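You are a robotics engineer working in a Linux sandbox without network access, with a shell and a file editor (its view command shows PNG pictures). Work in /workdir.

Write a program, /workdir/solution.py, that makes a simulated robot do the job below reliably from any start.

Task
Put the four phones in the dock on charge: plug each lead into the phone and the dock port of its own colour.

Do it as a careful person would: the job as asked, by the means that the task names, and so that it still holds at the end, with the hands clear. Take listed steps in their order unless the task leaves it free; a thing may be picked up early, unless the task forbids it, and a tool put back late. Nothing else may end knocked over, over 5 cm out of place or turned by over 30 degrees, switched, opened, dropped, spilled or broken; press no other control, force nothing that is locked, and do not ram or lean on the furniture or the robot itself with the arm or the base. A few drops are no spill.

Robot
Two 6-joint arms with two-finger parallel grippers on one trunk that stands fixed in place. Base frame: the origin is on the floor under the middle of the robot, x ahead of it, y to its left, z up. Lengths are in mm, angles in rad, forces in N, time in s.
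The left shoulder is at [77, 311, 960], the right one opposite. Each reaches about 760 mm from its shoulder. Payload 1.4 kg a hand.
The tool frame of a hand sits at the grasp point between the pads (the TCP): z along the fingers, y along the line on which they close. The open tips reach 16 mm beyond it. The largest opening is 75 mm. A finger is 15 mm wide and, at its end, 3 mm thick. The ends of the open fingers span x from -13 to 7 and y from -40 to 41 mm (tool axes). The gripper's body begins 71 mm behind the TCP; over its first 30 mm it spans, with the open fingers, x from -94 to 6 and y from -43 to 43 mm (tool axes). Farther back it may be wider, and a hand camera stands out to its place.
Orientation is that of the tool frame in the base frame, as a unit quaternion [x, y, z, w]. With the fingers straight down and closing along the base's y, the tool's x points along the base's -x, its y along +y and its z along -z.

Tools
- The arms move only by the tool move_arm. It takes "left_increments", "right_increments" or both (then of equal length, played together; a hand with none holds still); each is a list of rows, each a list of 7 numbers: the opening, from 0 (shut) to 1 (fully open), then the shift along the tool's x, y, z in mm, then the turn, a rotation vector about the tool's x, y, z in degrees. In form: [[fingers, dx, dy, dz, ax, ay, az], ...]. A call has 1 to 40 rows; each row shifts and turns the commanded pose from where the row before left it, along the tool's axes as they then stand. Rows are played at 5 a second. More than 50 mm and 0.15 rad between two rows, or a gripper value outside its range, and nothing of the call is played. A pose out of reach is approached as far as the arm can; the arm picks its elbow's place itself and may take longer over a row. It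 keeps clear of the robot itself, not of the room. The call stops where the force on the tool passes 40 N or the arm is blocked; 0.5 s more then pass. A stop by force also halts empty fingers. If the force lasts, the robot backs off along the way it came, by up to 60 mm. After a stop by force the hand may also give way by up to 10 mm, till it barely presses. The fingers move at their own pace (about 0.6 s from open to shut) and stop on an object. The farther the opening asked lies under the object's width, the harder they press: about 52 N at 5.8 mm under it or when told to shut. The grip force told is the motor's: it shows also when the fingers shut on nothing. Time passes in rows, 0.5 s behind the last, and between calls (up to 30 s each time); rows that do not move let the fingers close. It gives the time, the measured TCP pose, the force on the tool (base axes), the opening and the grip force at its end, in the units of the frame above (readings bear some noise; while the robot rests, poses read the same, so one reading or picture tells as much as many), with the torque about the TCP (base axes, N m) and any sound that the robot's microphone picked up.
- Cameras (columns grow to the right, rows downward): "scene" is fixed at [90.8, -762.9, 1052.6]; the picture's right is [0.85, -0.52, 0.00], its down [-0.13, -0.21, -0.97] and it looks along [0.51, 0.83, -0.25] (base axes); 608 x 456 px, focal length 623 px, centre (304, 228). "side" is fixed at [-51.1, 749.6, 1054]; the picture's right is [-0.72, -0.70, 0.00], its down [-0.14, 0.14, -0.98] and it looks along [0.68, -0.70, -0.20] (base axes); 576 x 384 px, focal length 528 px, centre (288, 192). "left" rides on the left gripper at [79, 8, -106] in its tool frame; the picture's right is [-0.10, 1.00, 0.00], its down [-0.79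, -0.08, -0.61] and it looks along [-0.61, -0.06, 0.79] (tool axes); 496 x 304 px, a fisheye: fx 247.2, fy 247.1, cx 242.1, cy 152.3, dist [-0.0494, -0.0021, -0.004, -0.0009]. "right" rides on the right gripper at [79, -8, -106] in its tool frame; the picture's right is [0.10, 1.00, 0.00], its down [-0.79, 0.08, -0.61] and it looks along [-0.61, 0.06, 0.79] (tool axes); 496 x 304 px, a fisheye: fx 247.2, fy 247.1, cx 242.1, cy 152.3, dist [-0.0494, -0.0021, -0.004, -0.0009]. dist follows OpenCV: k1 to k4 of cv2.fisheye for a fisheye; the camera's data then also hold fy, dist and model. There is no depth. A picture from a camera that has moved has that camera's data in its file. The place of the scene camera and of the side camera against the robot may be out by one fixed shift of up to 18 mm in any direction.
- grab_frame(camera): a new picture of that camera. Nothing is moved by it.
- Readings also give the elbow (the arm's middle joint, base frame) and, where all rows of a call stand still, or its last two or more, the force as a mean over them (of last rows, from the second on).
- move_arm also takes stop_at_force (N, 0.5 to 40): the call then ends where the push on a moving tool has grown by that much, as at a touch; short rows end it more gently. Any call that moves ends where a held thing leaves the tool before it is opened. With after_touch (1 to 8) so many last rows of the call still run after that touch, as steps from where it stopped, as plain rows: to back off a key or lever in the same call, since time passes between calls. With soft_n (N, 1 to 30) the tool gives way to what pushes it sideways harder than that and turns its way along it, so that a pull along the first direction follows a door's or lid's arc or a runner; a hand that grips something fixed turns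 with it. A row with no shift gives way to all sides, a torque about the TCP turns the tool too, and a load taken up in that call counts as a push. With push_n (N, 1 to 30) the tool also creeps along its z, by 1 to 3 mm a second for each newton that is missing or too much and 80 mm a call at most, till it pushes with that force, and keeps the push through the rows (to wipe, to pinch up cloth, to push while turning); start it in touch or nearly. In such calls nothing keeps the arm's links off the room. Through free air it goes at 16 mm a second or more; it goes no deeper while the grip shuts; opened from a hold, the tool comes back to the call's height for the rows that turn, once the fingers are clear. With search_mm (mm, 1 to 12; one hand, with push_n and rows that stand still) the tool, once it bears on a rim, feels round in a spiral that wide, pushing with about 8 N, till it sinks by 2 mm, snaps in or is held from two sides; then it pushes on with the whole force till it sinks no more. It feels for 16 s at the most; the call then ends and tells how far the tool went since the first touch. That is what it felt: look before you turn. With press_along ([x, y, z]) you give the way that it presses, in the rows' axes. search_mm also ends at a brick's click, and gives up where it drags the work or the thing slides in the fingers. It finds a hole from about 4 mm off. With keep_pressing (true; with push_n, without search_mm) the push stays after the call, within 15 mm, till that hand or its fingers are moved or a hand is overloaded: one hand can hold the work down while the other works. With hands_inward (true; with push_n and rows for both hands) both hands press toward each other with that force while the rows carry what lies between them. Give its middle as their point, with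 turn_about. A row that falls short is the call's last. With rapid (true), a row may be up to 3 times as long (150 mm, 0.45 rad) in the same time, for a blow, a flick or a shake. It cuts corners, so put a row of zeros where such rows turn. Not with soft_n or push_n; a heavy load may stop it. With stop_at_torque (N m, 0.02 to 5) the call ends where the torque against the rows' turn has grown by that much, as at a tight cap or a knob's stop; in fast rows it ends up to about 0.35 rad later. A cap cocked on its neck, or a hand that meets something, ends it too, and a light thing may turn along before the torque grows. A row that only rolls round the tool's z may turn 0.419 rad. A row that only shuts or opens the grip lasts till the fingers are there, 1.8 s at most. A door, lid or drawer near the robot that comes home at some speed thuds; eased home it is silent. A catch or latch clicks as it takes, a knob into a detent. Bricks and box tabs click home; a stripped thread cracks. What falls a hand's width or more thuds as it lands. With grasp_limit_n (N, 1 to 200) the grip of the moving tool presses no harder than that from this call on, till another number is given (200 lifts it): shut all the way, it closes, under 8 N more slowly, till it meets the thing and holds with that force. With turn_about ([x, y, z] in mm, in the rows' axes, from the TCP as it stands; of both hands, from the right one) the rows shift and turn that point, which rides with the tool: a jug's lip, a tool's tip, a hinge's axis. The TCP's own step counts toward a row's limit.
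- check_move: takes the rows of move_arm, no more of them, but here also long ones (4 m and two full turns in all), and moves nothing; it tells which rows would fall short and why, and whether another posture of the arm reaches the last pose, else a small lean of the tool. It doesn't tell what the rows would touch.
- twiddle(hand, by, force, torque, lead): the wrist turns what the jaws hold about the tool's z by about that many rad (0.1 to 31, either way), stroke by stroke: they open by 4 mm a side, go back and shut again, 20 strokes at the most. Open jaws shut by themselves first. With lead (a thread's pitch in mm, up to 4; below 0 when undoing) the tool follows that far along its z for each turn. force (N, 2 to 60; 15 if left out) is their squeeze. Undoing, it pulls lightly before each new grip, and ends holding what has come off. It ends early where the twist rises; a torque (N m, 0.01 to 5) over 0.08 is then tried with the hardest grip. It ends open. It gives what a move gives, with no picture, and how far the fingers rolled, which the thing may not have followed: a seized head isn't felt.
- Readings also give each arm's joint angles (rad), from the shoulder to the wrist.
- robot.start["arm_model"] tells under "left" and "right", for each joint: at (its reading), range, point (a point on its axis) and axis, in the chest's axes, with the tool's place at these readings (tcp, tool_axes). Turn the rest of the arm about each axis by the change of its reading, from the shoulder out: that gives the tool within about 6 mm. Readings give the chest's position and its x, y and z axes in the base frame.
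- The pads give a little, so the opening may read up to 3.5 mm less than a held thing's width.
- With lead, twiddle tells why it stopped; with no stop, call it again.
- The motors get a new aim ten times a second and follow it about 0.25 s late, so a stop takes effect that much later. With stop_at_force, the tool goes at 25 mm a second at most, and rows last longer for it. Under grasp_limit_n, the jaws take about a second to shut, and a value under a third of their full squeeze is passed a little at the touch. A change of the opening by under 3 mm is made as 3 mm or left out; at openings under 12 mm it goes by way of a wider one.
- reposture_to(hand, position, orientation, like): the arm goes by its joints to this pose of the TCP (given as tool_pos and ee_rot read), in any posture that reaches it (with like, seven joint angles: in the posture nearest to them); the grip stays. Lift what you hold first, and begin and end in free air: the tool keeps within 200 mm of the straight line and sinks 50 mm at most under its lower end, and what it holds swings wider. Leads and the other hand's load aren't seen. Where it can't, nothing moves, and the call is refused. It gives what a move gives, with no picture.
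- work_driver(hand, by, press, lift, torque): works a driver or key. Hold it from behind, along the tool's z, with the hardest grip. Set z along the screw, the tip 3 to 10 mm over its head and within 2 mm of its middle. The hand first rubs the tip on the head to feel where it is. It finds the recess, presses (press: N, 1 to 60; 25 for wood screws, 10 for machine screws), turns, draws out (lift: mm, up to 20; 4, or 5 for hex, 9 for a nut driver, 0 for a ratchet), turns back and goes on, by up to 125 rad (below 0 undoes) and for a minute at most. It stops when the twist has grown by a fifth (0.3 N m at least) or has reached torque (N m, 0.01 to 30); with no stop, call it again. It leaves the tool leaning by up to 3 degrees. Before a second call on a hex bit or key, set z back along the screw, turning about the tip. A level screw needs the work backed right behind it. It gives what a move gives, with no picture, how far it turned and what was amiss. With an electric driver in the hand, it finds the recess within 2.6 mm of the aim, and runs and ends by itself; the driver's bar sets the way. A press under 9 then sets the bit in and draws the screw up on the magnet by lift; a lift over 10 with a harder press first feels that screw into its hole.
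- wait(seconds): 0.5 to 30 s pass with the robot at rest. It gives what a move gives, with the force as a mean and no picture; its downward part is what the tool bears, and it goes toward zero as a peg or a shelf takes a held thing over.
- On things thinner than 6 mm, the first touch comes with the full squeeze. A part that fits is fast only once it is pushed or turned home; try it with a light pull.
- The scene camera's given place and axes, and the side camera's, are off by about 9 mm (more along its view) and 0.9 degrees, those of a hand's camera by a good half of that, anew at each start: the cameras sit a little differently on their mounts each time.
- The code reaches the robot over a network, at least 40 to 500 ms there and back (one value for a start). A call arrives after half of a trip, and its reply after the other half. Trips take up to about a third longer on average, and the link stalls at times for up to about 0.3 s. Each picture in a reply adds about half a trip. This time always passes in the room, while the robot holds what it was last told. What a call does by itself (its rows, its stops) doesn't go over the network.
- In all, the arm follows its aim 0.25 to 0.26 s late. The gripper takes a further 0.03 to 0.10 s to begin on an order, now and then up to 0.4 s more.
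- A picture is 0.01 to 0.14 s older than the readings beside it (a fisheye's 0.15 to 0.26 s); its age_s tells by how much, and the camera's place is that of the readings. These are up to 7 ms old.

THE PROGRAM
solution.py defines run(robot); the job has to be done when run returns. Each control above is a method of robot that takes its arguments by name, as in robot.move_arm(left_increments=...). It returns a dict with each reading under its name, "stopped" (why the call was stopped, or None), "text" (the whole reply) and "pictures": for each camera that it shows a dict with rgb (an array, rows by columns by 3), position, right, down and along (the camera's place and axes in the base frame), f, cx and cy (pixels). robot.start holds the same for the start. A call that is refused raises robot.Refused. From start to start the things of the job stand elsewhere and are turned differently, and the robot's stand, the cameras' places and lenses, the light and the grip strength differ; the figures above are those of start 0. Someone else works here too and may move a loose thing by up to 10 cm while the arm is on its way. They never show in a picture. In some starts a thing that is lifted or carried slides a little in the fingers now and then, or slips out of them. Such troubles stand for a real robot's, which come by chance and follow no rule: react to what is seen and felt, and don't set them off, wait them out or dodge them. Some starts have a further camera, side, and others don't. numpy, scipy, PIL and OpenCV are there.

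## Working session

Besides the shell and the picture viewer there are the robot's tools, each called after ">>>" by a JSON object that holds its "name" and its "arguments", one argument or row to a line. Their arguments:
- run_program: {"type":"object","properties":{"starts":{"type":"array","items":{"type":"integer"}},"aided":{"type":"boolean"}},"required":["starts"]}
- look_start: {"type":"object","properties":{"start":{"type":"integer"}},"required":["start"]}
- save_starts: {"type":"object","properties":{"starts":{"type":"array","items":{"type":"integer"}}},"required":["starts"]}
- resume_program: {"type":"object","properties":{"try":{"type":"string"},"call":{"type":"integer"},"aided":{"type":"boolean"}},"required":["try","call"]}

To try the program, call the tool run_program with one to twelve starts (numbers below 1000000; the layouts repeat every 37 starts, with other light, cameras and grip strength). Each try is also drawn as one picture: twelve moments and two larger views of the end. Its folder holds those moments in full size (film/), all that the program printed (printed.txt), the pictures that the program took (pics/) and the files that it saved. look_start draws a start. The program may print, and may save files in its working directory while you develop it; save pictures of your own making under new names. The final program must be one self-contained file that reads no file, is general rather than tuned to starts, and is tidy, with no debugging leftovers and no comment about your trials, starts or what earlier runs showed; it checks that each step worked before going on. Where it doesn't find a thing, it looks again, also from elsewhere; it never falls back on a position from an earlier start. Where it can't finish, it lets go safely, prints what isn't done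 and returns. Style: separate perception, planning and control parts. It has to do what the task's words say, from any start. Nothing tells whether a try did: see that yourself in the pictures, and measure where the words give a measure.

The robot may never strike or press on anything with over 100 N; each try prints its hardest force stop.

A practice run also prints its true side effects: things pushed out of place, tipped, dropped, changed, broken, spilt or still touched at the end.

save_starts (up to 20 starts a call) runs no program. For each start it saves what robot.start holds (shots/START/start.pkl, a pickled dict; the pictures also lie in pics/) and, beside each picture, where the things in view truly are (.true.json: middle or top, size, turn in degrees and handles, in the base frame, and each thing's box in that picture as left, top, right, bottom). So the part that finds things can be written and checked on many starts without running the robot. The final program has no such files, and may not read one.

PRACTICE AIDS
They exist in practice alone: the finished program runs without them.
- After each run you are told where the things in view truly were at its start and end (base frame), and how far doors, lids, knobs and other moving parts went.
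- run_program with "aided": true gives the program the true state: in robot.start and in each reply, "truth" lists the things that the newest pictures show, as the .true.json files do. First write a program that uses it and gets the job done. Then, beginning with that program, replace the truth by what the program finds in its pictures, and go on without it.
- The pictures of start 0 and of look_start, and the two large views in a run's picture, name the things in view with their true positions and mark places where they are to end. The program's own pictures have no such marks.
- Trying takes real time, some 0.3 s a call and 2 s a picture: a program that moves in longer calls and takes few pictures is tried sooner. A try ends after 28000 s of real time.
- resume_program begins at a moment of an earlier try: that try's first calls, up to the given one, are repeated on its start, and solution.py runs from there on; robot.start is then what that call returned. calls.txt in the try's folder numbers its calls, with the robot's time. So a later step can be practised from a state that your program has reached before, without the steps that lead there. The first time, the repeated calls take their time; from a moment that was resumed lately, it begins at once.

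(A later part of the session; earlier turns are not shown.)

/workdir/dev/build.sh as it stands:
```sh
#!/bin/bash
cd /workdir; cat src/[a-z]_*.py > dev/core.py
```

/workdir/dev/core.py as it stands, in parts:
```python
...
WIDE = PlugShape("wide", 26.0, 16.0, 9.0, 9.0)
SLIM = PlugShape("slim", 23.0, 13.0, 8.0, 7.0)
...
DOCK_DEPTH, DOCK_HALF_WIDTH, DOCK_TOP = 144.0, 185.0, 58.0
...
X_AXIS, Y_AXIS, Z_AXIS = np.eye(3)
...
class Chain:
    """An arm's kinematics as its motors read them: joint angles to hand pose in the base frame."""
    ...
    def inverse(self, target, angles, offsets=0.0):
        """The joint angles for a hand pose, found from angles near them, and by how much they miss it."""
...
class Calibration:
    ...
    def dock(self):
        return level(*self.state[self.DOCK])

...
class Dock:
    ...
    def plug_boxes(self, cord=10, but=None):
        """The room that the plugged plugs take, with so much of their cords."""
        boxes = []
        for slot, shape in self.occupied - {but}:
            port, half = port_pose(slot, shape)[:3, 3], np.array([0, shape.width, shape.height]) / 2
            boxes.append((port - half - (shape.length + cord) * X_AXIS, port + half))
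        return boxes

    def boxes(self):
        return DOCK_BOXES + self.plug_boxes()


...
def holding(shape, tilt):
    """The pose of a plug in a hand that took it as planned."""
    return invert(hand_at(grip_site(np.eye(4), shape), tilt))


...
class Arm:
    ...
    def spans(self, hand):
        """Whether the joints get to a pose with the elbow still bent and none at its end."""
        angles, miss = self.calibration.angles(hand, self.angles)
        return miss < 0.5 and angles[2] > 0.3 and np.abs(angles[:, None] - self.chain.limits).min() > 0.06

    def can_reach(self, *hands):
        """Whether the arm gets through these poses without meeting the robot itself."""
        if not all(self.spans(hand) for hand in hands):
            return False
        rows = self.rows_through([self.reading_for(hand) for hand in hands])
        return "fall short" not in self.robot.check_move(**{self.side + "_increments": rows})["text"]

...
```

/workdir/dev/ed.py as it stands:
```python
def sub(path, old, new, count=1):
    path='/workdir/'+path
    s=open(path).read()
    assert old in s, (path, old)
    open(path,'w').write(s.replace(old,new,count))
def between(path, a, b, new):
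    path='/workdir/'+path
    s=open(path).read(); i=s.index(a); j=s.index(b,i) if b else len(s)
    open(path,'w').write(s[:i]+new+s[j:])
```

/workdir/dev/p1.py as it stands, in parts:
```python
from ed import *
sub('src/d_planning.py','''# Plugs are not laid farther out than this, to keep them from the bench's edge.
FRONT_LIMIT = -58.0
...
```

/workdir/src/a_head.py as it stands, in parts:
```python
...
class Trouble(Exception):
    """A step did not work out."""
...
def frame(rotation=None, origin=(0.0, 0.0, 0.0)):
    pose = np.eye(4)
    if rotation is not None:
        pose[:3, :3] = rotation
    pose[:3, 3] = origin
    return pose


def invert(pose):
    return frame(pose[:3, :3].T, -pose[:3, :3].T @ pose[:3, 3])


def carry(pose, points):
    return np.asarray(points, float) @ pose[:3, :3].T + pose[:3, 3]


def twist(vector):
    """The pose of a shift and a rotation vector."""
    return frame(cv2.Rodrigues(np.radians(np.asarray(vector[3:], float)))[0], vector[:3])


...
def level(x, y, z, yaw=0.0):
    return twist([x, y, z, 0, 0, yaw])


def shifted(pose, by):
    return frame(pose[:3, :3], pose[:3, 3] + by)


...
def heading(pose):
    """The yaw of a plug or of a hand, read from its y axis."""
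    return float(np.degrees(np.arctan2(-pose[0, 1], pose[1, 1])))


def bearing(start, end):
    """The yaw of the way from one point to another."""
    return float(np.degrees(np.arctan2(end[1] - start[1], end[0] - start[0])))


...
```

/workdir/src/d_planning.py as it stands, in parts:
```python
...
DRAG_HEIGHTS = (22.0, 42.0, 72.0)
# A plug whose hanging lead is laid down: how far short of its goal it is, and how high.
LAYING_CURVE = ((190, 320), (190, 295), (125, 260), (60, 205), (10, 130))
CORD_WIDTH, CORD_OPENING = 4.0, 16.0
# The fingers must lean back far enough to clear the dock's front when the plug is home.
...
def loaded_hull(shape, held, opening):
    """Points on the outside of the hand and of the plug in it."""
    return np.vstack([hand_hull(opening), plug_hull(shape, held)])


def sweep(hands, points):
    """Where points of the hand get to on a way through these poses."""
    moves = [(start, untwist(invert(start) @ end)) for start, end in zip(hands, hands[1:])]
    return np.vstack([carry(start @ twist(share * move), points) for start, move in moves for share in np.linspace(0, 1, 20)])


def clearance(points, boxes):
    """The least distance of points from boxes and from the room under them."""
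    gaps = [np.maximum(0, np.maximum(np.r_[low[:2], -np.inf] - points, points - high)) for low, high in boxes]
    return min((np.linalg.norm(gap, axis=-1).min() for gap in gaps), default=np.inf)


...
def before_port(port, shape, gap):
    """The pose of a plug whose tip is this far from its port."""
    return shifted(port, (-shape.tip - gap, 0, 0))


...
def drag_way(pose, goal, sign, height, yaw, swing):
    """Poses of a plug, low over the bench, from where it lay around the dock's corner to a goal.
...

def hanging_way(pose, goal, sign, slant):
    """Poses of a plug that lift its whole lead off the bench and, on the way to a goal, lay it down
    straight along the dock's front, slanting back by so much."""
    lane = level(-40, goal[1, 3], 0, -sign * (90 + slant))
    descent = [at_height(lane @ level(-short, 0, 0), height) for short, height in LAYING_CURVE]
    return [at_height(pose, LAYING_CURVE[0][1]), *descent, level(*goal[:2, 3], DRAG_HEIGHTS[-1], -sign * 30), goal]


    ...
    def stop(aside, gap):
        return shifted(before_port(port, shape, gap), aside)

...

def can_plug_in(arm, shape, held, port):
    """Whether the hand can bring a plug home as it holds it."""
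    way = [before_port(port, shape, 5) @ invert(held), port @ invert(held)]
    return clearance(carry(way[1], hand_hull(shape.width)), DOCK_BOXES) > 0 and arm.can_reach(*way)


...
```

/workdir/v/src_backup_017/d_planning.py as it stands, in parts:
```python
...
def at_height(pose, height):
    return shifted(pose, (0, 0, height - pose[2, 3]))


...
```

```bash
cd /workdir; for r in 75 78 74 76; do echo == $r; grep -E "carry|seated|TROUBLE|under dock|pushed dock|lifted|plan (shift|pull|hook|lift|comb)" runs/066_start$r/out.txt | sed -E "s/array\(//g; s/\)//g; s/\. +/ /g; s/\.,/,/g; s/ +/ /g; s/'//g" | awk '/carry/{n=gsub(/\[ ?-?[0-9]/,"&"); print $1, "carry", n, $3,$4,$5,$6,$7,$8,$9,$10; next} /seated/{k=$3$4; if(k in s) next; s[k]=1} {print}' | cut -c1-150; done
```

```text
== 75
48 under dock [-43.8 126.9]
56 under dock [-7.8 0.4]
80 carry 6 [[150, 220, 22.], [150, 250, 22.], [-51, 250,
122 seated slim purple -0.2 (1.0, 1.0 {wide: ([-23, 222, 4.], 50, 90, slim: ([-13, 43, 51.], -1, 90}
137 carry 3 [[-17, 232, 22.], [-23, 123, 22.], [-23, 123,
182 seated wide purple 0.3 (1.0, 1.0 {wide: ([-13, 84, 22.], 0, 90, slim: ([-13, 43, 51.], -1, 90}
198 carry 6 [[ 47, 345, 22.], [ 47, 345, 22.],
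255 seated slim yellow -1.1 (0.95, 0.95 {wide: ([-52, 293, 4.], 56, 90, slim: ([-15, 123, 51.], 0, 90}
271 carry 3 [[-43, 305, 22.], [-23, 205, 22.], [-23, 205,
316 seated wide yellow 0.0 (1.0, 1.0 {wide: ([-14, 164, 22.], 0, 91, slim: ([-14, 123, 51.], 0, 90}
334 carry 6 [[ 110, -237, 22.], [ 110, -250, 22.],
391 seated wide green 0.9 (0.25, 1.0 {wide: ([-13, -82, 23.], -4, 88, slim: ([ 15, -212, 4.], -56, 90}
 398 plan shift slim fussy [ 11 -207 2 -52 8 0.] 22.0 [ 11 -237 2 -52 8 0.]
431 carry 6 [[ 18, -249, 42.], [ 18, -250, 42.],
475 seated slim green 0.3 (0.67, 0.72 {wide: ([-13, -82, 22.], -5, 89, slim: ([-13, -42, 51.], 0, 90}
492 carry 6 [[ 53, -371, 22.], [ 53, -371, 22.],
545 seated wide orange 14.8 (0.17, 0.55 {wide: ([ -25, -167, 4.], 12, 90, slim: ([ -52, -338, 4.], -53, 90}
570 TROUBLE in close_on the grip closed to 0.0 mm on the wide plug
611 TROUBLE in close_on the grip closed to 0.0 mm on the wide plug
662 carry 3 [[ -12, -163, 72.], [ -23, -205, 72.],
729 carry 3 [[ -44, -344, 42.], [ -21, -123, 42.],
765 seated slim orange -0.1 (1.0, 1.0 {wide: ([ -14, -165, 22.], -1, 90, slim: ([ -14, -124, 51.], 0, 90}
== 78
48 under dock [-40.2 4 ]
56 under dock [-39.5 114.9]
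97 pushed dock [470.0, 16.0, 748.0]
230 carry 6 [[121, 251, 22.], [121, 251, 22.], [-51, 250,
275 seated slim purple 0.0 (1.0, 1.0 {wide: ([ 27, 249, 7.], 48, 84, slim: ([-13, 42, 51.], -1, 90}
291 carry 6 [[ 36, 261, 22.], [ 36, 261, 22.],
353 seated wide purple 1.0 (1.0, 1.0 {wide: ([-16, 82, 23.], 0, 86, slim: ([-14, 41, 51.], 1, 90}
368 carry 6 [[ 6, 234, 22.], [ 6, 250, 22.],
408 seated slim yellow -1.7 (0.83, 0.89 {wide: ([-55, 279, 4.], 53, 90, slim: ([-14, 122, 51.], 0, 90}
424 carry 3 [[-44, 290, 22.], [-23, 205, 22.], [-23, 205,
471 seated wide yellow -0.1 (1.0, 1.0 {wide: ([-15, 164, 22.], 0, 91, slim: ([-14, 122, 51.], 0, 90}
492 carry 8 [[ 133, -217, 320.], [ -14, -229, 320.],
548 seated wide green -0.2 (1.0, 1.0 {wide: ([-13, -82, 22.], 0, 90, slim: ([ -22, -236, 4.], -46, 90}
563 carry 3 [[ -12, -244, 42.], [-21, -41, 42.], [-21,
603 seated slim green 0.0 (1.0, 1.0 {wide: ([-13, -82, 22.], 0, 90, slim: ([-13, -41, 51.], 0, 90}
628 carry 6 [[ 80, -310, 22.], [ 80, -310, 22.],
668 seated wide orange 0.2 (0.95, 0.95 {wide: ([ -13, -164, 22.], 1, 90, slim: ([ 5, -316, 4.], -31, 90}
689 carry 6 [[ 14, -324, 42.], [ 14, -324, 42.],
731 seated slim orange -0.3 (1.0, 1.0 {wide: ([ -13, -164, 22.], -1, 90, slim: ([ -13, -124, 51.], 0, 90}
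== 74
54 under dock [-inf 0.]
62 under dock [-inf 0.]
88 carry 6 [[ 25, 220, 22.], [ 25, 250, 22.],
126 seated slim purple -0.4 (1.0, 1.0 {wide: ([-63, 210, 4.], 60, 90, slim: ([-14, 41, 51.], 0, 90}
141 carry 3 [[-54, 220, 22.], [-23, 123, 22.], [-23, 123,
180 seated wide purple 0.3 (1.0, 1.0 {wide: ([-14, 82, 22.], 1, 91, slim: ([-14, 41, 51.], 0, 90}
201 carry 6 [[139, 382, 22.], [139, 382, 22.], [-51, 250,
241 seated slim yellow -0.1 (0.95, 0.95 {wide: ([-42, 306, 4.], 56, 90, slim: ([-14, 123, 51.], 0, 91}
256 carry 3 [[-33, 315, 22.], [-23, 205, 22.], [-23, 205,
304 seated wide yellow -0.4 (0.88, 0.88 {wide: ([-15, 164, 22.], 1, 90, slim: ([-14, 123, 51.], 0, 91}
 310 plan shift wide fussy None
 313 plan pull wide fussy [ 225 -202 0 11 -40 0.] 16.0 [ 72 -270 0 11 -40 0.]
362 carry 6 [[ 154, -223, 22.], [ 154, -250, 22.],
402 seated wide green 0.3 (1.0, 1.0 {wide: ([-12, -82, 22.], 0, 90, slim: ([ -9, -259, 4.], -44, 90}
417 carry 6 [[ 2, -269, 42.], [ 2, -269, 42.],
463 seated slim green -0.0 (1.0, 1.0 {wide: ([-12, -82, 22.], 0, 90, slim: ([-13, -42, 51.], 1, 92}
481 carry 6 [[ 128, -328, 22.], [ 128, -328, 22.],
525 seated wide orange 0.0 (1.0, 1.0 {wide: ([ -13, -164, 22.], 0, 90, slim: ([ -4, -326, 4.], -35, 90}
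542 carry 6 [[ 4, -335, 42.], [ 4, -335, 42.],
579 seated slim orange -0.1 (1.0, 1.0 {wide: ([ -12, -164, 22.], 0, 90, slim: ([ -13, -124, 51.], 0, 90}
== 76
 50 plan lift wide [-62 348 0 74 -18 -0.] 16.0 [-49 467 0 74 -18 -0.]
72 under dock [-63.2 143.5]
80 under dock [-63.2 0.2]
106 carry 6 [[171, 233, 22.], [171, 250, 22.], [-51, 250,
142 seated slim purple 0.0 (0.71, 0.72 {wide: ([-28, 228, 4.], 52, 90, slim: ([-12, 41, 51.], 0, 90}
158 carry 3 [[-20, 236, 22.], [-23, 123, 22.], [-23, 123,
208 seated wide purple 0.3 (1.0, 1.0 {wide: ([-14, 82, 22.], 0, 91, slim: ([-13, 41, 51.], 0, 91}
233 carry 8 [[ 45, 415, 320.], [-80, 309, 320.], [-80,
272 seated slim yellow -0.7 (1.0, 1.0 {wide: ([ -94, 136, -197.], 137, 6, slim: ([-14, 124, 51.], 0, 90}
 308 plan comb None
325 carry 6 [[ 31, -252, 22.], [ 31, -252, 22.],
363 seated wide green 0.1 (1.0, 1.0 {wide: ([-14, -82, 22.], 0, 90, slim: ([ -33, -249, 4.], -46, 90}
386 carry 3 [[ -22, -258, 42.], [-21, -41, 42.], [-21,
422 seated slim green -0.2 (0.83, 0.83 {wide: ([-14, -81, 22.], 0, 90, slim: ([-14, -42, 51.], 0, 90}
440 carry 6 [[ 131, -299, 22.], [ 131, -299, 22.],
485 seated wide orange -0.6 (1.0, 1.0 {wide: ([ -15, -164, 22.], 0, 90, slim: ([ 13, -305, 4.], -64, 90}
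501 carry 6 [[ 19, -316, 42.], [ 19, -316, 42.],
537 seated slim orange 0.2 (1.0, 1.0 {wide: ([ -15, -164, 22.], 0, 90, slim: ([ -13, -123, 51.], 0, 90}
 600 plan comb None
 661 plan comb None
```

```bash
cd /workdir; awk '$1>=492 && $1<=546' runs/066_start75/out.txt | grep -v "frozen" | sed -E "s/array\(//g; s/\)//g; s/\. +/ /g; s/\.,/,/g; s/ +/ /g; s/'//g" | cut -c1-140; cd dev; cat > z4.py <<'E'
from dbg import *
st=pickle.load(open('/workdir/shots/0/start.pkl','rb'))
ch=Chain(st,'left'); a0=np.array(st['left_joint angles'])[Chain.JOINTS]
held=holding(SLIM,30)
for x in (330,400,470,520):
  for y in (100,250,400):
    row=[]
    for z in (130,205,260,320):
        ok=[]
        for roll in range(0,61,5):
            for pitch in (0,):
                P=level(x,y,720+z,-98)@twist([0,0,0,-roll,0,0])@twist([0,0,0,0,-pitch,0])
                a,m=ch.inverse(P@invert(held),a0); a,m=ch.inverse(P@invert(held),a)
                if m<.5 and a[2]>.3 and np.abs(a[:,None]-ch.limits).min()>.06: ok.append(roll)
        P=level(x,y,720+z,-98); a,m=ch.inverse(P@invert(held),a0);a,m=ch.inverse(P@invert(held),a)
        row.append(((ok[0],ok[-1]) if ok else None,a[3:].round(1).tolist()))
    print(x,y,row)
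E
python3 z4.py
```

```text
 492 carry [[ 53, -371, 22.], [ 53, -371, 22.], [ -53, -250, 22.], [ -53, -205, 22.], [ -23, -205, 22.], [ -23, -205, 22.]]
500 hold [ 65.4 4.1 42.9 -26.4 -20.7 0.4] [-1.6 1.3 27.2]
 501 in hand [-0 -0 0.] ([ -35, -203, 22.], 0, 92
 506 lined up [-2.4 0 -0.3 0.1 0.2 0 ] (56, 0.79 [-2.3 -1.3 0.2] ([ -27, -165, 23.], 0, 91
 508 tip~ [-2.6 -1.6 -2 ] F [ 1.1 1.3 -1.1]
 510 tip [ 3 -1.4 -1 0.1 -0.3 0.2] F [-9.6 -0.8 1.9] ([ -22, -167, 22.], -1, 92
 512 tip [ 3.2 -1.5 -1.6 0 0.3 0 ] F [-7.4 2.7 -1 ] ([ -22, -167, 22.], -1, 91
 514 tip [ 3.8 -1.3 -1.7 0.1 0.3 0.4] F [-15.6 1.3 0.1] ([ -22, -167, 22.], -1, 91
 516 tip [ 4.3 -1.1 -1.9 0 0.6 0.4] F [-19.9 -0.9 1.7] ([ -22, -167, 22.], -1, 91
 518 tip [ 3.9 -1.2 -1.8 -0 0.9 0.5] F [-20.5 0.5 1.6] ([ -22, -167, 22.], -1, 91
 520 tip [ 4.2 -1.3 -2 -0 0.8 0.4] F [-20.7 -1.2 3.1] ([ -22, -167, 22.], -1, 91
 522 tip [ 3.8 -1.3 -1.9 -0.2 0.8 0.4] F [-22.8 0.5 -0.1] ([ -22, -167, 22.], -1, 91
 524 tip [ 3.4 -1.3 -1.8 -0.4 5.3 0.5] F [-23.2 -0.1 0.4] ([ -22, -167, 23.], -1, 88
 526 tip [ 2.5 -2 -1.9 -0.4 -3.4 0.4] F [-17.4 3.5 0.2] ([ -21, -167, 19.], -1, 96
 528 tip [ 1.7 -2.3 -2.1 -0.6 8 0.6] F [-24.1 -0.5 -0.1] ([ -21, -166, 24.], -1, 84
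 530 tip [ 4.9 -1.9 -0.1 -0.8 -8.5 -0.1] F [-20.4 3.6 0 ] ([ -23, -167, 19.], -2, 101
 532 tip [ 7.8 -0.8 -1 -0.5 -1.1 0.5] F [-21.6 0.3 -1.5] ([ -23, -167, 23.], -2, 92
 533 pushed True [-0.1 -0.4 -0.3] ([ -28, -166, 21.], -3, 91
545 seated wide orange 14.8 (0.17, 0.55 {wide: ([ -25, -167, 4.], 12, 90, slim: ([ -52, -338, 4.], -53, 90}
330 100 [((0, 35), [0.7, 1.1, -1.2]), ((0, 20), [1.0, 1.1, -1.2]), ((0, 10), [1.2, 1.1, -1.2]), ((0, 0), [1.4, 1.1, -1.2])]
330 250 [((0, 25), [1.0, 1.1, -1.8]), ((0, 10), [1.3, 1.1, -1.8]), (None, [1.5, 1.1, -1.8]), (None, [1.5, 1.1, -1.8])]
330 400 [(None, [1.2, 1.2, -2.1]), (None, [1.5, 1.2, -2.1]), (None, [1.5, 1.1, -2.1]), (None, [1.5, 1.0, -2.1])]
400 100 [((0, 20), [0.8, 1.1, -1.3]), ((0, 15), [1.1, 1.1, -1.3]), ((0, 5), [1.3, 1.1, -1.3]), (None, [1.5, 1.1, -1.3])]
400 250 [((0, 15), [1.0, 1.1, -1.8]), ((0, 5), [1.3, 1.1, -1.8]), (None, [1.5, 1.1, -1.8]), (None, [1.5, 1.1, -1.8])]
400 400 [(None, [1.3, 1.1, -2.1]), (None, [1.5, 1.1, -2.1]), (None, [1.5, 1.1, -2.1]), (None, [1.5, 1.1, -2.1])]
470 100 [((0, 10), [1.0, 1.1, -1.4]), ((0, 5), [1.3, 1.1, -1.4]), (None, [1.5, 1.1, -1.4]), (None, [1.5, 1.1, -1.4])]
470 250 [((0, 10), [1.2, 1.1, -1.8]), ((0, 0), [1.4, 1.1, -1.8]), (None, [1.5, 1.1, -1.8]), (None, [1.5, 1.1, -1.8])]
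470 400 [(None, [1.5, 1.1, -2.1]), (None, [1.5, 1.1, -2.1]), (None, [1.5, 1.1, -2.1]), (None, [1.5, 1.1, -2.1])]
520 100 [((0, 5), [1.2, 1.1, -1.4]), (None, [1.5, 1.1, -1.4]), (None, [1.5, 1.1, -1.4]), (None, [1.4, 1.1, -1.4])]
520 250 [((0, 0), [1.3, 1.1, -1.8]), (None, [1.5, 1.1, -1.8]), (None, [1.5, 1.1, -1.8]), (None, [1.4, 1.1, -1.8])]
520 400 [(None, [1.5, 1.1, -2.1]), (None, [1.5, 1.1, -2.1]), (None, [1.5, 1.1, -2.1]), (None, [1.5, 1.1, -2.1])]
```

```bash
cd /workdir/dev; cat > z4.py <<'E'
from dbg import *
st=pickle.load(open('/workdir/shots/0/start.pkl','rb'))
ch=Chain(st,'left'); a0=np.array(st['left_joint angles'])[Chain.JOINTS]
for tilt in (30,18):
 held=holding(SLIM,tilt); print('tilt',tilt)
 for x in (330,400,470,520):
  for y in (150,250,350,450):
    row=[]
    for z in (130,205,260,320):
        best=None
        for dy,roll in sorted(itertools.product(range(0,61,5),range(0,61,5)),key=lambda w:w[0]+w[1]):
            P=level(x,y,720+z,-98+dy)@twist([0,0,0,roll,0,0])
            a,m=ch.inverse(P@invert(held),a0)
            if m<.5 and a[2]>.3 and np.abs(a[:,None]-ch.limits).min()>.09: best=(dy,roll); break
        row.append(best)
    print(x,y,row)
E
python3 z4.py
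```

```text
tilt 30
330 150 [(0, 0), (0, 0), (0, 0), (0, 5)]
330 250 [(0, 0), (0, 0), (0, 5), (0, 20)]
330 350 [(15, 0), (15, 0), (15, 10), (20, 20)]
330 450 [(30, 0), (30, 0), (35, 5), (35, 20)]
400 150 [(0, 0), (0, 0), (0, 0), (0, 10)]
400 250 [(0, 0), (0, 0), (0, 5), (0, 20)]
400 350 [(10, 0), (10, 0), (10, 10), (15, 20)]
400 450 [(25, 0), (25, 0), (25, 10), (30, 20)]
470 150 [(0, 0), (0, 0), (0, 5), (0, 15)]
470 250 [(0, 0), (0, 5), (0, 10), (0, 20)]
470 350 [(5, 0), (5, 5), (10, 15), (10, 25)]
470 450 [(20, 0), (20, 10), (20, 15), (20, 25)]
520 150 [(0, 0), (0, 5), (0, 10), (0, 20)]
520 250 [(0, 0), (0, 10), (0, 15), (0, 25)]
520 350 [(5, 5), (5, 10), (5, 20), (10, 25)]
520 450 [(15, 5), (20, 15), (20, 20), (20, 30)]
tilt 18
330 150 [(0, 0), (0, 0), (0, 0), (0, 10)]
330 250 [(0, 0), (0, 0), (0, 0), (0, 15)]
330 350 [(5, 0), (5, 0), (5, 5), (10, 20)]
330 450 [(20, 0), (20, 0), (25, 5), (25, 20)]
400 150 [(0, 0), (0, 0), (0, 0), (0, 10)]
400 250 [(0, 0), (0, 0), (0, 5), (0, 15)]
400 350 [(0, 0), (0, 0), (5, 5), (5, 20)]
400 450 [(15, 0), (15, 0), (20, 10), (20, 20)]
470 150 [(0, 0), (0, 0), (0, 5), (0, 15)]
470 250 [(0, 0), (0, 0), (0, 10), (0, 15)]
470 350 [(0, 0), (0, 5), (0, 10), (0, 20)]
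470 450 [(10, 0), (15, 5), (15, 15), (15, 25)]
520 150 [(0, 0), (0, 5), (0, 10), (0, 20)]
520 250 [(0, 0), (0, 5), (0, 10), (0, 20)]
520 350 [(0, 0), (0, 10), (0, 15), (0, 25)]
520 450 [(10, 5), (10, 10), (10, 20), (15, 25)]
```

```bash
cd /workdir/dev; python3 - <<'E'
from ed import *
between('src/d_planning.py','def hanging_way(','def can_plug_in(','''def hanging_way(arm, plug, held, port):
    """Poses of a held plug that lift its whole lead off the bench and lay it down straight along
    the dock's front, towards a port; or None."""
    side = np.sign(port[1, 3])
    slant = min(15, bearing((abs(port[1, 3]), 0), (DOCK_HALF_WIDTH, 20)))
    lane = level(-40, port[1, 3], 0, -side * (90 + slant))
    way = [at_height(plug, LAYING_CURVE[-1][1])]
    for short, height in LAYING_CURVE:
        # High up, the wrist has to turn less and to lean back.
        poses = (frame(origin=carry(lane, (-short, 0, height))) @ twist([0, 0, 0, 0, -lean, 0])
                 @ level(0, 0, 0, heading(lane) + side * turn) @ level(HANGING_ARM, 0, 0)
                 for turn, lean in sorted(itertools.product(range(0, 46, 5), repeat=2), key=sum))
        way.append(next((pose for pose in poses if arm.spans(shifted(pose @ invert(held), 15 * Z_AXIS))), None))
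    return way if all(pose is not None for pose in way) else None


def plan_carry(arm, shape, held, port, hanging):
    """Hand poses that bring the held plug near its port, to where the plain front of the dock is
    behind it as the camera sees it. Its lead is dragged along or, if that is asked for and can be done, hangs."""
    hull, plug, side = loaded_hull(shape, held, shape.width), arm.hand @ held, np.sign(port[1, 3])
    asides = ([(0, side * y, 0) for y in (41, -41)] if shape is WIDE else [(0, 0, -18)]) + [(0, 0, 55)]
    yaws, swings = (np.clip(heading(plug), -30, 30), 0), (30, 15, 0) if plug[0, 3] > -5 else (0,)
    stops = {(aside, gap): shifted(before_port(port, shape, gap), aside) for aside in asides for gap in (14, 9, 5)}
    laying = hanging and hanging_way(arm, plug, held, port)
    hanging_ways = (laying + [level(*stop[:2, 3], max(stop[2, 3], DRAG_HEIGHTS[-1]), -side * 30), stop] for stop in stops.values() if laying)
    drag_ways = (drag_way(plug, stops[aside, gap], side, height, yaw, swing)
                 for aside, height, gap, yaw, swing in itertools.product(asides, DRAG_HEIGHTS, (14, 9, 5), yaws, swings))
    for poses in itertools.chain(hanging_ways, drag_ways):
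        way = [pose @ invert(held) for pose in poses]
        onward = way + [before_port(port, shape, 5) @ invert(held)]
        if clearance(sweep(onward, hull), arm.dock.boxes()) > 2 and clearance(sweep(way, hull), arm.dock.plug_boxes(cord=45)) > 7 \\
                and arm.can_reach(*onward):
            return way
    raise Trouble("there is no way to the port")


''')
sub('src/d_planning.py','''# A plug whose hanging lead is laid down: how far short of its goal it is, and how high.
LAYING_CURVE = ((190, 320), (190, 295), (125, 260), (60, 205), (10, 130))
''','''# The cord of a lifted plug hangs down this far behind its front. To lay it down, that point is so far short of the port and so high.
HANGING_ARM = 68.0
LAYING_CURVE = ((250, 320), (250, 295), (190, 260), (125, 205), (75, 130))
''')
E
cd /workdir; bash dev/build.sh; cat > dev/lay.sh <<'E'
#!/bin/bash
for d in /workdir/runs/$1*; do echo == $(basename $d); grep -E "carry|seated|TROUBLE|under dock|pushed dock|lifted|plan (shift|pull|hook|lift|comb)|FINI|Trace" $d/out.txt | grep -v "None$" | sed -E "s/array\(//g; s/\)//g; s/\. +/ /g; s/\.,/,/g; s/\.\]/]/g; s/ +/ /g; s/\[ /[/g; s/'//g" | awk '/carry/{n=gsub(/\[ ?-?[0-9]/,"&"); c=$1" carry "n" "$3$4$5; next} /seated/{k=$3$4; if(k in s) next; s[k]=1; if($4 in t){print c, $3,$4,$5; next}; t[$4]=1; sub(/\([0-9., ]*\{/,""); print c, $0; next} {print}' | cut -c1-130; done
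E
```

```text
(no output)
```

>>> {"name": "run_program", "arguments": {
  "starts": [75,78,76,66],
  "aided": true
}}

```text
start 75: the program ran to its end; ended at 893 s after 603 calls; force stops 0; side effects: none; picture: runs/067_start75/film.png
truly, at the start (base frame, mm): yellow lead middle [418.0, 466.0, 722.0]; wide yellow plug middle [506.0, 459.0, 724.0], turned -109.0 degrees; slim yellow plug middle [493.0, 419.0, 724.0], turned -109.0 degrees; purple lead middle [523.0, 345.0, 722.0]; wide purple plug middle [611.0, 342.0, 724.0], turned -106.0 degrees; green lead middle [495.0, -143.0, 722.0]; wide green plug middle [581.0, -158.0, 724.0], turned -114.0 degrees; slim green plug middle [565.0, -197.0, 724.0], turned -114.0 degrees; orange lead middle [439.0, -253.0, 722.0]; wide orange plug middle [520.0, -287.0, 724.0], turned -127.0 degrees; slim orange plug middle [495.0, -321.0, 724.0], turned -127.0 degrees; ultraviolet curing lamp plug middle [690.0, 608.0, 805.0], turned 0.0 degrees
truly, at the end (base frame, mm): yellow lead middle [378.0, 187.0, 736.0]; wide yellow plug middle [454.0, 223.0, 742.0], turned -83.0 degrees; slim yellow plug middle [460.0, 182.0, 771.0], turned -83.0 degrees; purple lead middle [387.0, 106.0, 737.0]; wide purple plug middle [465.0, 142.0, 742.0], turned -83.0 degrees; slim purple plug middle [469.0, 102.0, 771.0], turned -83.0 degrees; green lead middle [406.0, -23.0, 745.0]; wide green plug middle [484.0, -20.0, 742.0], turned -87.0 degrees; slim green plug middle [480.0, 19.0, 771.0], turned -83.0 degrees; orange lead middle [415.0, -92.0, 742.0]; wide orange plug middle [495.0, -103.0, 742.0], turned -83.0 degrees; slim orange plug middle [490.0, -63.0, 771.0], turned -83.0 degrees; yellow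 phone middle [541.0, 193.0, 771.0], turned -83.0 degrees; orange phone middle [572.0, -52.0, 771.0], turned -83.0 degrees; microfibre cloth middle [696.0, -277.0, 723.0], its own corners [[765.0, -344.0, 723.0], [761.0, -214.0, 725.0], [631.0, -213.0, 723.0], [635.0, -342.0, 723.0]], 100% lying open; ultraviolet curing lamp middle [695.0, 380.0, 752.0], turned -90.0 degrees
truly, parts that move: curing lamp key slides from 0 (shut) to 2 (open) mm: -0 at the start, -0 to -0 on the way, -0 at the end

start 78: the program ran to its end; ended at 955 s after 669 calls; force stops 0; side effects: none; picture: runs/067_start78/film.png
truly, at the start (base frame, mm): yellow lead middle [379.0, 282.0, 722.0]; wide yellow plug middle [443.0, 342.0, 724.0], turned -60.0 degrees; slim yellow plug middle [464.0, 306.0, 724.0], turned -60.0 degrees; purple lead middle [459.0, 269.0, 725.0]; wide purple plug middle [543.0, 298.0, 724.0], turned -87.0 degrees; slim purple plug middle [545.0, 256.0, 724.0], turned -87.0 degrees; green lead middle [395.0, -234.0, 722.0]; wide green plug middle [479.0, -210.0, 724.0], turned -87.0 degrees; slim green plug middle [481.0, -252.0, 724.0], turned -87.0 degrees; orange lead middle [334.0, -331.0, 722.0]; wide orange plug middle [414.0, -293.0, 724.0], turned -79.0 degrees; slim orange plug middle [422.0, -334.0, 724.0], turned -79.0 degrees; purple phone middle [462.0, 58.0, 771.0], turned -99.0 degrees; yellow phone middle [475.0, 139.0, 771.0], turned -99.0 degrees; orange phone middle [437.0, -104.0, 771.0], turned -99.0 degrees; green phone middle [450.0, -23.0, 771.0], turned -99.0 degrees
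truly, at the end (base frame, mm): yellow lead middle [317.0, 177.0, 735.0]; wide yellow plug middle [400.0, 192.0, 742.0], turned -99.0 degrees; slim yellow plug middle [394.0, 151.0, 771.0], turned -98.0 degrees; purple lead middle [304.0, 99.0, 737.0]; wide purple plug middle [388.0, 111.0, 742.0], turned -99.0 degrees; slim purple plug middle [381.0, 71.0, 771.0], turned -99.0 degrees; green lead middle [289.0, -33.0, 739.0]; wide green plug middle [363.0, -52.0, 742.0], turned -99.0 degrees; slim green plug middle [369.0, -11.0, 771.0], turned -98.0 degrees; orange lead middle [279.0, -97.0, 734.0]; wide orange plug middle [351.0, -131.0, 742.0], turned -104.0 degrees; slim orange plug middle [357.0, -92.0, 770.0], turned -99.0 degrees; yellow phone middle [475.0, 139.0, 771.0], turned -99.0 degrees; curing lamp key middle [645.0, 290.0, 784.0], slid to -0.0 (shut 0.0, open 2.0); ultraviolet curing lamp middle [645.0, 330.0, 752.0], turned -90.0 degrees; green circuit board middle [625.0, 180.0, 721.0], turned 85.0 degrees
truly, parts that move: curing lamp key slides from 0 (shut) to 2 (open) mm: -0 at the start, -0 to -0 on the way, -0 at the end

start 76: the program ran to its end; ended at 1154 s after 653 calls; force stops 0; side effects: none; picture: runs/067_start76/film.png
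truly, at the start (base frame, mm): yellow lead middle [398.0, 293.0, 722.0]; wide yellow plug middle [489.0, 299.0, 725.0], turned -99.0 degrees; slim yellow plug middle [476.0, 253.0, 724.0], turned -103.0 degrees; purple lead middle [513.0, 277.0, 722.0]; wide purple plug middle [598.0, 260.0, 724.0], turned -115.0 degrees; slim purple plug middle [582.0, 221.0, 724.0], turned -116.0 degrees; green lead middle [400.0, -300.0, 722.0]; wide green plug middle [486.0, -284.0, 724.0], turned -93.0 degrees; slim green plug middle [484.0, -326.0, 724.0], turned -93.0 degrees; orange lead middle [514.0, -338.0, 722.0]; wide orange plug middle [595.0, -314.0, 724.0], turned -127.0 degrees; slim orange plug middle [570.0, -348.0, 724.0], turned -127.0 degrees; yellow phone middle [501.0, 93.0, 771.0], turned -84.0 degrees; purple phone middle [509.0, 11.0, 771.0], turned -84.0 degrees; charging dock middle [516.0, -29.0, 748.0], turned -84.0 degrees; green phone middle [517.0, -70.0, 771.0], turned -84.0 degrees
truly, at the end (base frame, mm): yellow lead middle [340.0, 98.0, 743.0]; wide yellow plug middle [416.0, 126.0, 742.0], turned -84.0 degrees; slim yellow plug middle [420.0, 85.0, 771.0], turned -84.0 degrees; purple lead middle [347.0, 12.0, 734.0]; wide purple plug middle [424.0, 44.0, 742.0], turned -84.0 degrees; slim purple plug middle [428.0, 4.0, 771.0], turned -84.0 degrees; green lead middle [361.0, -113.0, 741.0]; wide green plug middle [440.0, -119.0, 742.0], turned -85.0 degrees; slim green plug middle [436.0, -79.0, 771.0], turned -84.0 degrees; orange lead middle [371.0, -202.0, 753.0]; wide orange plug middle [448.0, -201.0, 742.0], turned -84.0 degrees; slim orange plug middle [445.0, -161.0, 771.0], turned -84.0 degrees; orange phone middle [526.0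, -152.0, 771.0], turned -84.0 degrees; microfibre cloth middle [696.0, -377.0, 723.0], its own corners [[765.0, -444.0, 723.0], [761.0, -314.0, 725.0], [631.0, -312.0, 723.0], [635.0, -442.0, 723.0]], 100% lying open; yellow phone middle [502.0, 94.0, 771.0], turned -84.0 degrees; green phone middle [518.0, -71.0, 771.0], turned -84.0 degrees
truly, parts that move: curing lamp key slides from 0 (shut) to 2 (open) mm: -0 at the start, -0 to -0 on the way, -0 at the end

start 66: the program ran to its end; ended at 1135 s after 804 calls; force stops 0; side effects: none; picture: runs/067_start66/film.png
truly, at the start (base frame, mm): yellow lead middle [379.0, 390.0, 722.0]; wide yellow plug middle [466.0, 406.0, 724.0], turned -94.0 degrees; slim yellow plug middle [463.0, 364.0, 724.0], turned -94.0 degrees; purple lead middle [432.0, 286.0, 722.0]; wide purple plug middle [516.0, 313.0, 724.0], turned -86.0 degrees; slim purple plug middle [519.0, 271.0, 724.0], turned -86.0 degrees; green lead middle [351.0, -195.0, 722.0]; wide green plug middle [436.0, -171.0, 724.0], turned -88.0 degrees; slim green plug middle [438.0, -213.0, 724.0], turned -88.0 degrees; orange lead middle [309.0, -321.0, 722.0]; wide orange plug middle [389.0, -286.0, 724.0], turned -80.0 degrees; slim orange plug middle [397.0, -327.0, 724.0], turned -80.0 degrees; orange phone middle [410.0, -70.0, 771.0], turned -93.0 degrees; green phone middle [414.0, 11.0, 771.0], turned -93.0 degrees; yellow phone middle [422.0, 175.0, 771.0], turned -93.0 degrees; charging dock middle [419.0, 52.0, 748.0], turned -93.0 degrees
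truly, at the end (base frame, mm): yellow lead middle [287.0, 204.0, 738.0]; wide yellow plug middle [371.0, 223.0, 742.0], turned -95.0 degrees; slim yellow plug middle [368.0, 182.0, 771.0], turned -95.0 degrees; purple lead middle [281.0, 123.0, 737.0]; wide purple plug middle [364.0, 141.0, 742.0], turned -95.0 degrees; slim purple plug middle [360.0, 100.0, 771.0], turned -95.0 degrees; green lead middle [273.0, 2.0, 740.0]; wide green plug middle [349.0, -22.0, 742.0], turned -95.0 degrees; slim green plug middle [353.0, 18.0, 771.0], turned -95.0 degrees; orange lead middle [266.0, -79.0, 739.0]; wide orange plug middle [342.0, -104.0, 742.0], turned -95.0 degrees; slim orange plug middle [346.0, -63.0, 770.0], turned -95.0 degrees; curing lamp key middle [595.0, 340.0, 784.0], slid to -0.0 (shut 0.0, open 2.0); ultraviolet curing lamp middle [595.0, 380.0, 752.0], turned -90.0 degrees; yellow phone middle [450.0, 174.0, 771.0], turned -95.0 degrees; green circuit board middle [575.0, 230.0, 721.0], turned 85.0 degrees
truly, parts that move: curing lamp key slides from 0 (shut) to 2 (open) mm: -0 at the start, -0 to -0 on the way, -0 at the end
```

```bash
cd /workdir; bash dev/lay.sh 067
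```

```text
== 067_start66
48 under dock [-23.9 54.3]
56 under dock [-39.1 88.5]
117 pushed dock [441.0, 52.0, 748.0]
291 carry 8 [[143,229,130], 334 seated slim purple 0.1 wide: ([-28, 223, 4], 52, 90, slim: ([-13, 42, 51], 0, 91}
350 carry 3 [[-20,235,22], wide purple 0.5
416 carry 8 [[79,315,130], 459 seated slim yellow -0.2 wide: ([-16, 291, 4], 45, 90, slim: ([-14, 123, 51], 0, 90}
475 carry 3 [[-7,301,22], wide yellow 0.4
550 carry 8 [[100,-218,130], 597 seated wide green -0.4 wide: ([-14, -83, 22], 0, 89, slim: ([-25, -269, 4], -50, 90}
613 carry 3 [[-15,-280,42], slim green -0.1
670 carry 8 [[63,-338,130], 717 seated wide orange 0.1 wide: ([-14, -164, 22], 0, 90, slim: ([-18, -349, 4], -47, 90}
735 carry 3 [[-9,-359,42], slim orange -0.7
FINISHED 8 calls 804 clock 1135.2
== 067_start75
48 under dock [-44.1 126.8]
56 under dock [-4.2 2.4]
80 carry 8 [[150,220,130], 125 seated slim purple -0.2 wide: ([-27, 220, 4], 50, 90, slim: ([-13, 43, 51], -1, 90}
143 carry 3 [[-20,230,22], wide purple 0.5
195 carry 8 [[46,343,130], 253 seated slim yellow -0.3 wide: ([-20, 291, 4], 45, 90, slim: ([-15, 123, 51], 0, 90}
270 carry 3 [[-8,302,22], wide yellow -0.1
337 carry 8 [[110,-239,130], 388 seated wide green 0.8 wide: ([-14, -83, 22], 0, 90, slim: ([-53, -265, 4], -54, 90}
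406 carry 3 [[-44,-275,42], slim green -0.4
474 carry 8 [[-9,-361,130], 523 seated wide orange -0.1 wide: ([-14, -165, 22], 0, 89, slim: ([-27, -347, 4], -49, 90}
537 carry 3 [[-25,-355,42], slim orange 0.1
FINISHED 8 calls 603 clock 892.9
== 067_start76
 50 plan lift wide [-62 348 0 75 -18 0] 16.0 [-49 467 0 75 -18 0]
72 under dock [-63.3 143.7]
80 under dock [-62.9 0.3]
114 carry 8 [[170,232,130], 156 seated slim purple -0.1 wide: ([-22, 227, 4], 50, 90, slim: ([-12, 41, 51], 0, 90}
172 carry 3 [[-14,236,22], wide purple 0.3
263 carry 8 [[53,412,130], 310 seated slim yellow -0.8 wide: ([-1, 313, 4], 43, 90, slim: ([-13, 124, 51], 0, 90}
326 carry 6 [[9,320,22], wide yellow 0.2
390 carry 8 [[30,-251,130], 430 seated wide green -0.1 wide: ([-14, -81, 22], 0, 90, slim: ([-0, -305, 7], -58, 96}
 437 plan pull slim fussy [-13 -281 0 -56 -18 -0] 16.0 [-13 -231 0 -56 -18 -0]
474 carry 6 [[14,-260,42], slim green -0.3
526 carry 8 [[132,-297,130], 569 seated wide orange -0.0 wide: ([-15, -164, 22], 0, 90, slim: ([24, -343, 4], -80, 90}
585 carry 6 [[26,-353,42], slim orange -0.0
FINISHED 8 calls 653 clock 1154.2
== 067_start78
48 under dock [-41 1.3]
56 under dock [-39.3 115.1]
81 carry 8 [[135,252,130], 127 seated slim purple 0.5 wide: ([-22, 254, 5], 57, 88, slim: ([-14, 42, 51], 0, 91}
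146 carry 3 [[-12,268,22], wide purple 0.4
 192 plan shift slim fussy [23 206 5 21 8 -17] 22.0 [23 241 5 21 8 -17]
229 carry 8 [[38,244,130], 279 seated slim yellow -0.7 wide: ([-17, 293, 4], 45, 90, slim: ([-13, 122, 51], 0, 90}
296 carry 3 [[-6,304,22], wide yellow -0.4
357 carry 8 [[140,-216,130], 398 seated wide green -0.4 wide: ([-13, -82, 22], 0, 90, slim: ([-3, -268, 4], -45, 90}
416 carry 6 [[7,-275,42], slim green -0.6
475 carry 8 [[87,-309,130], 515 seated wide orange 0.5 wide: ([-13, -164, 22], 0, 90, slim: ([-27, -327, 5], -45, 95}
543 carry 3 [[-17,-338,42], slim orange 4.5
FINISHED 8 calls 669 clock 955.1
```

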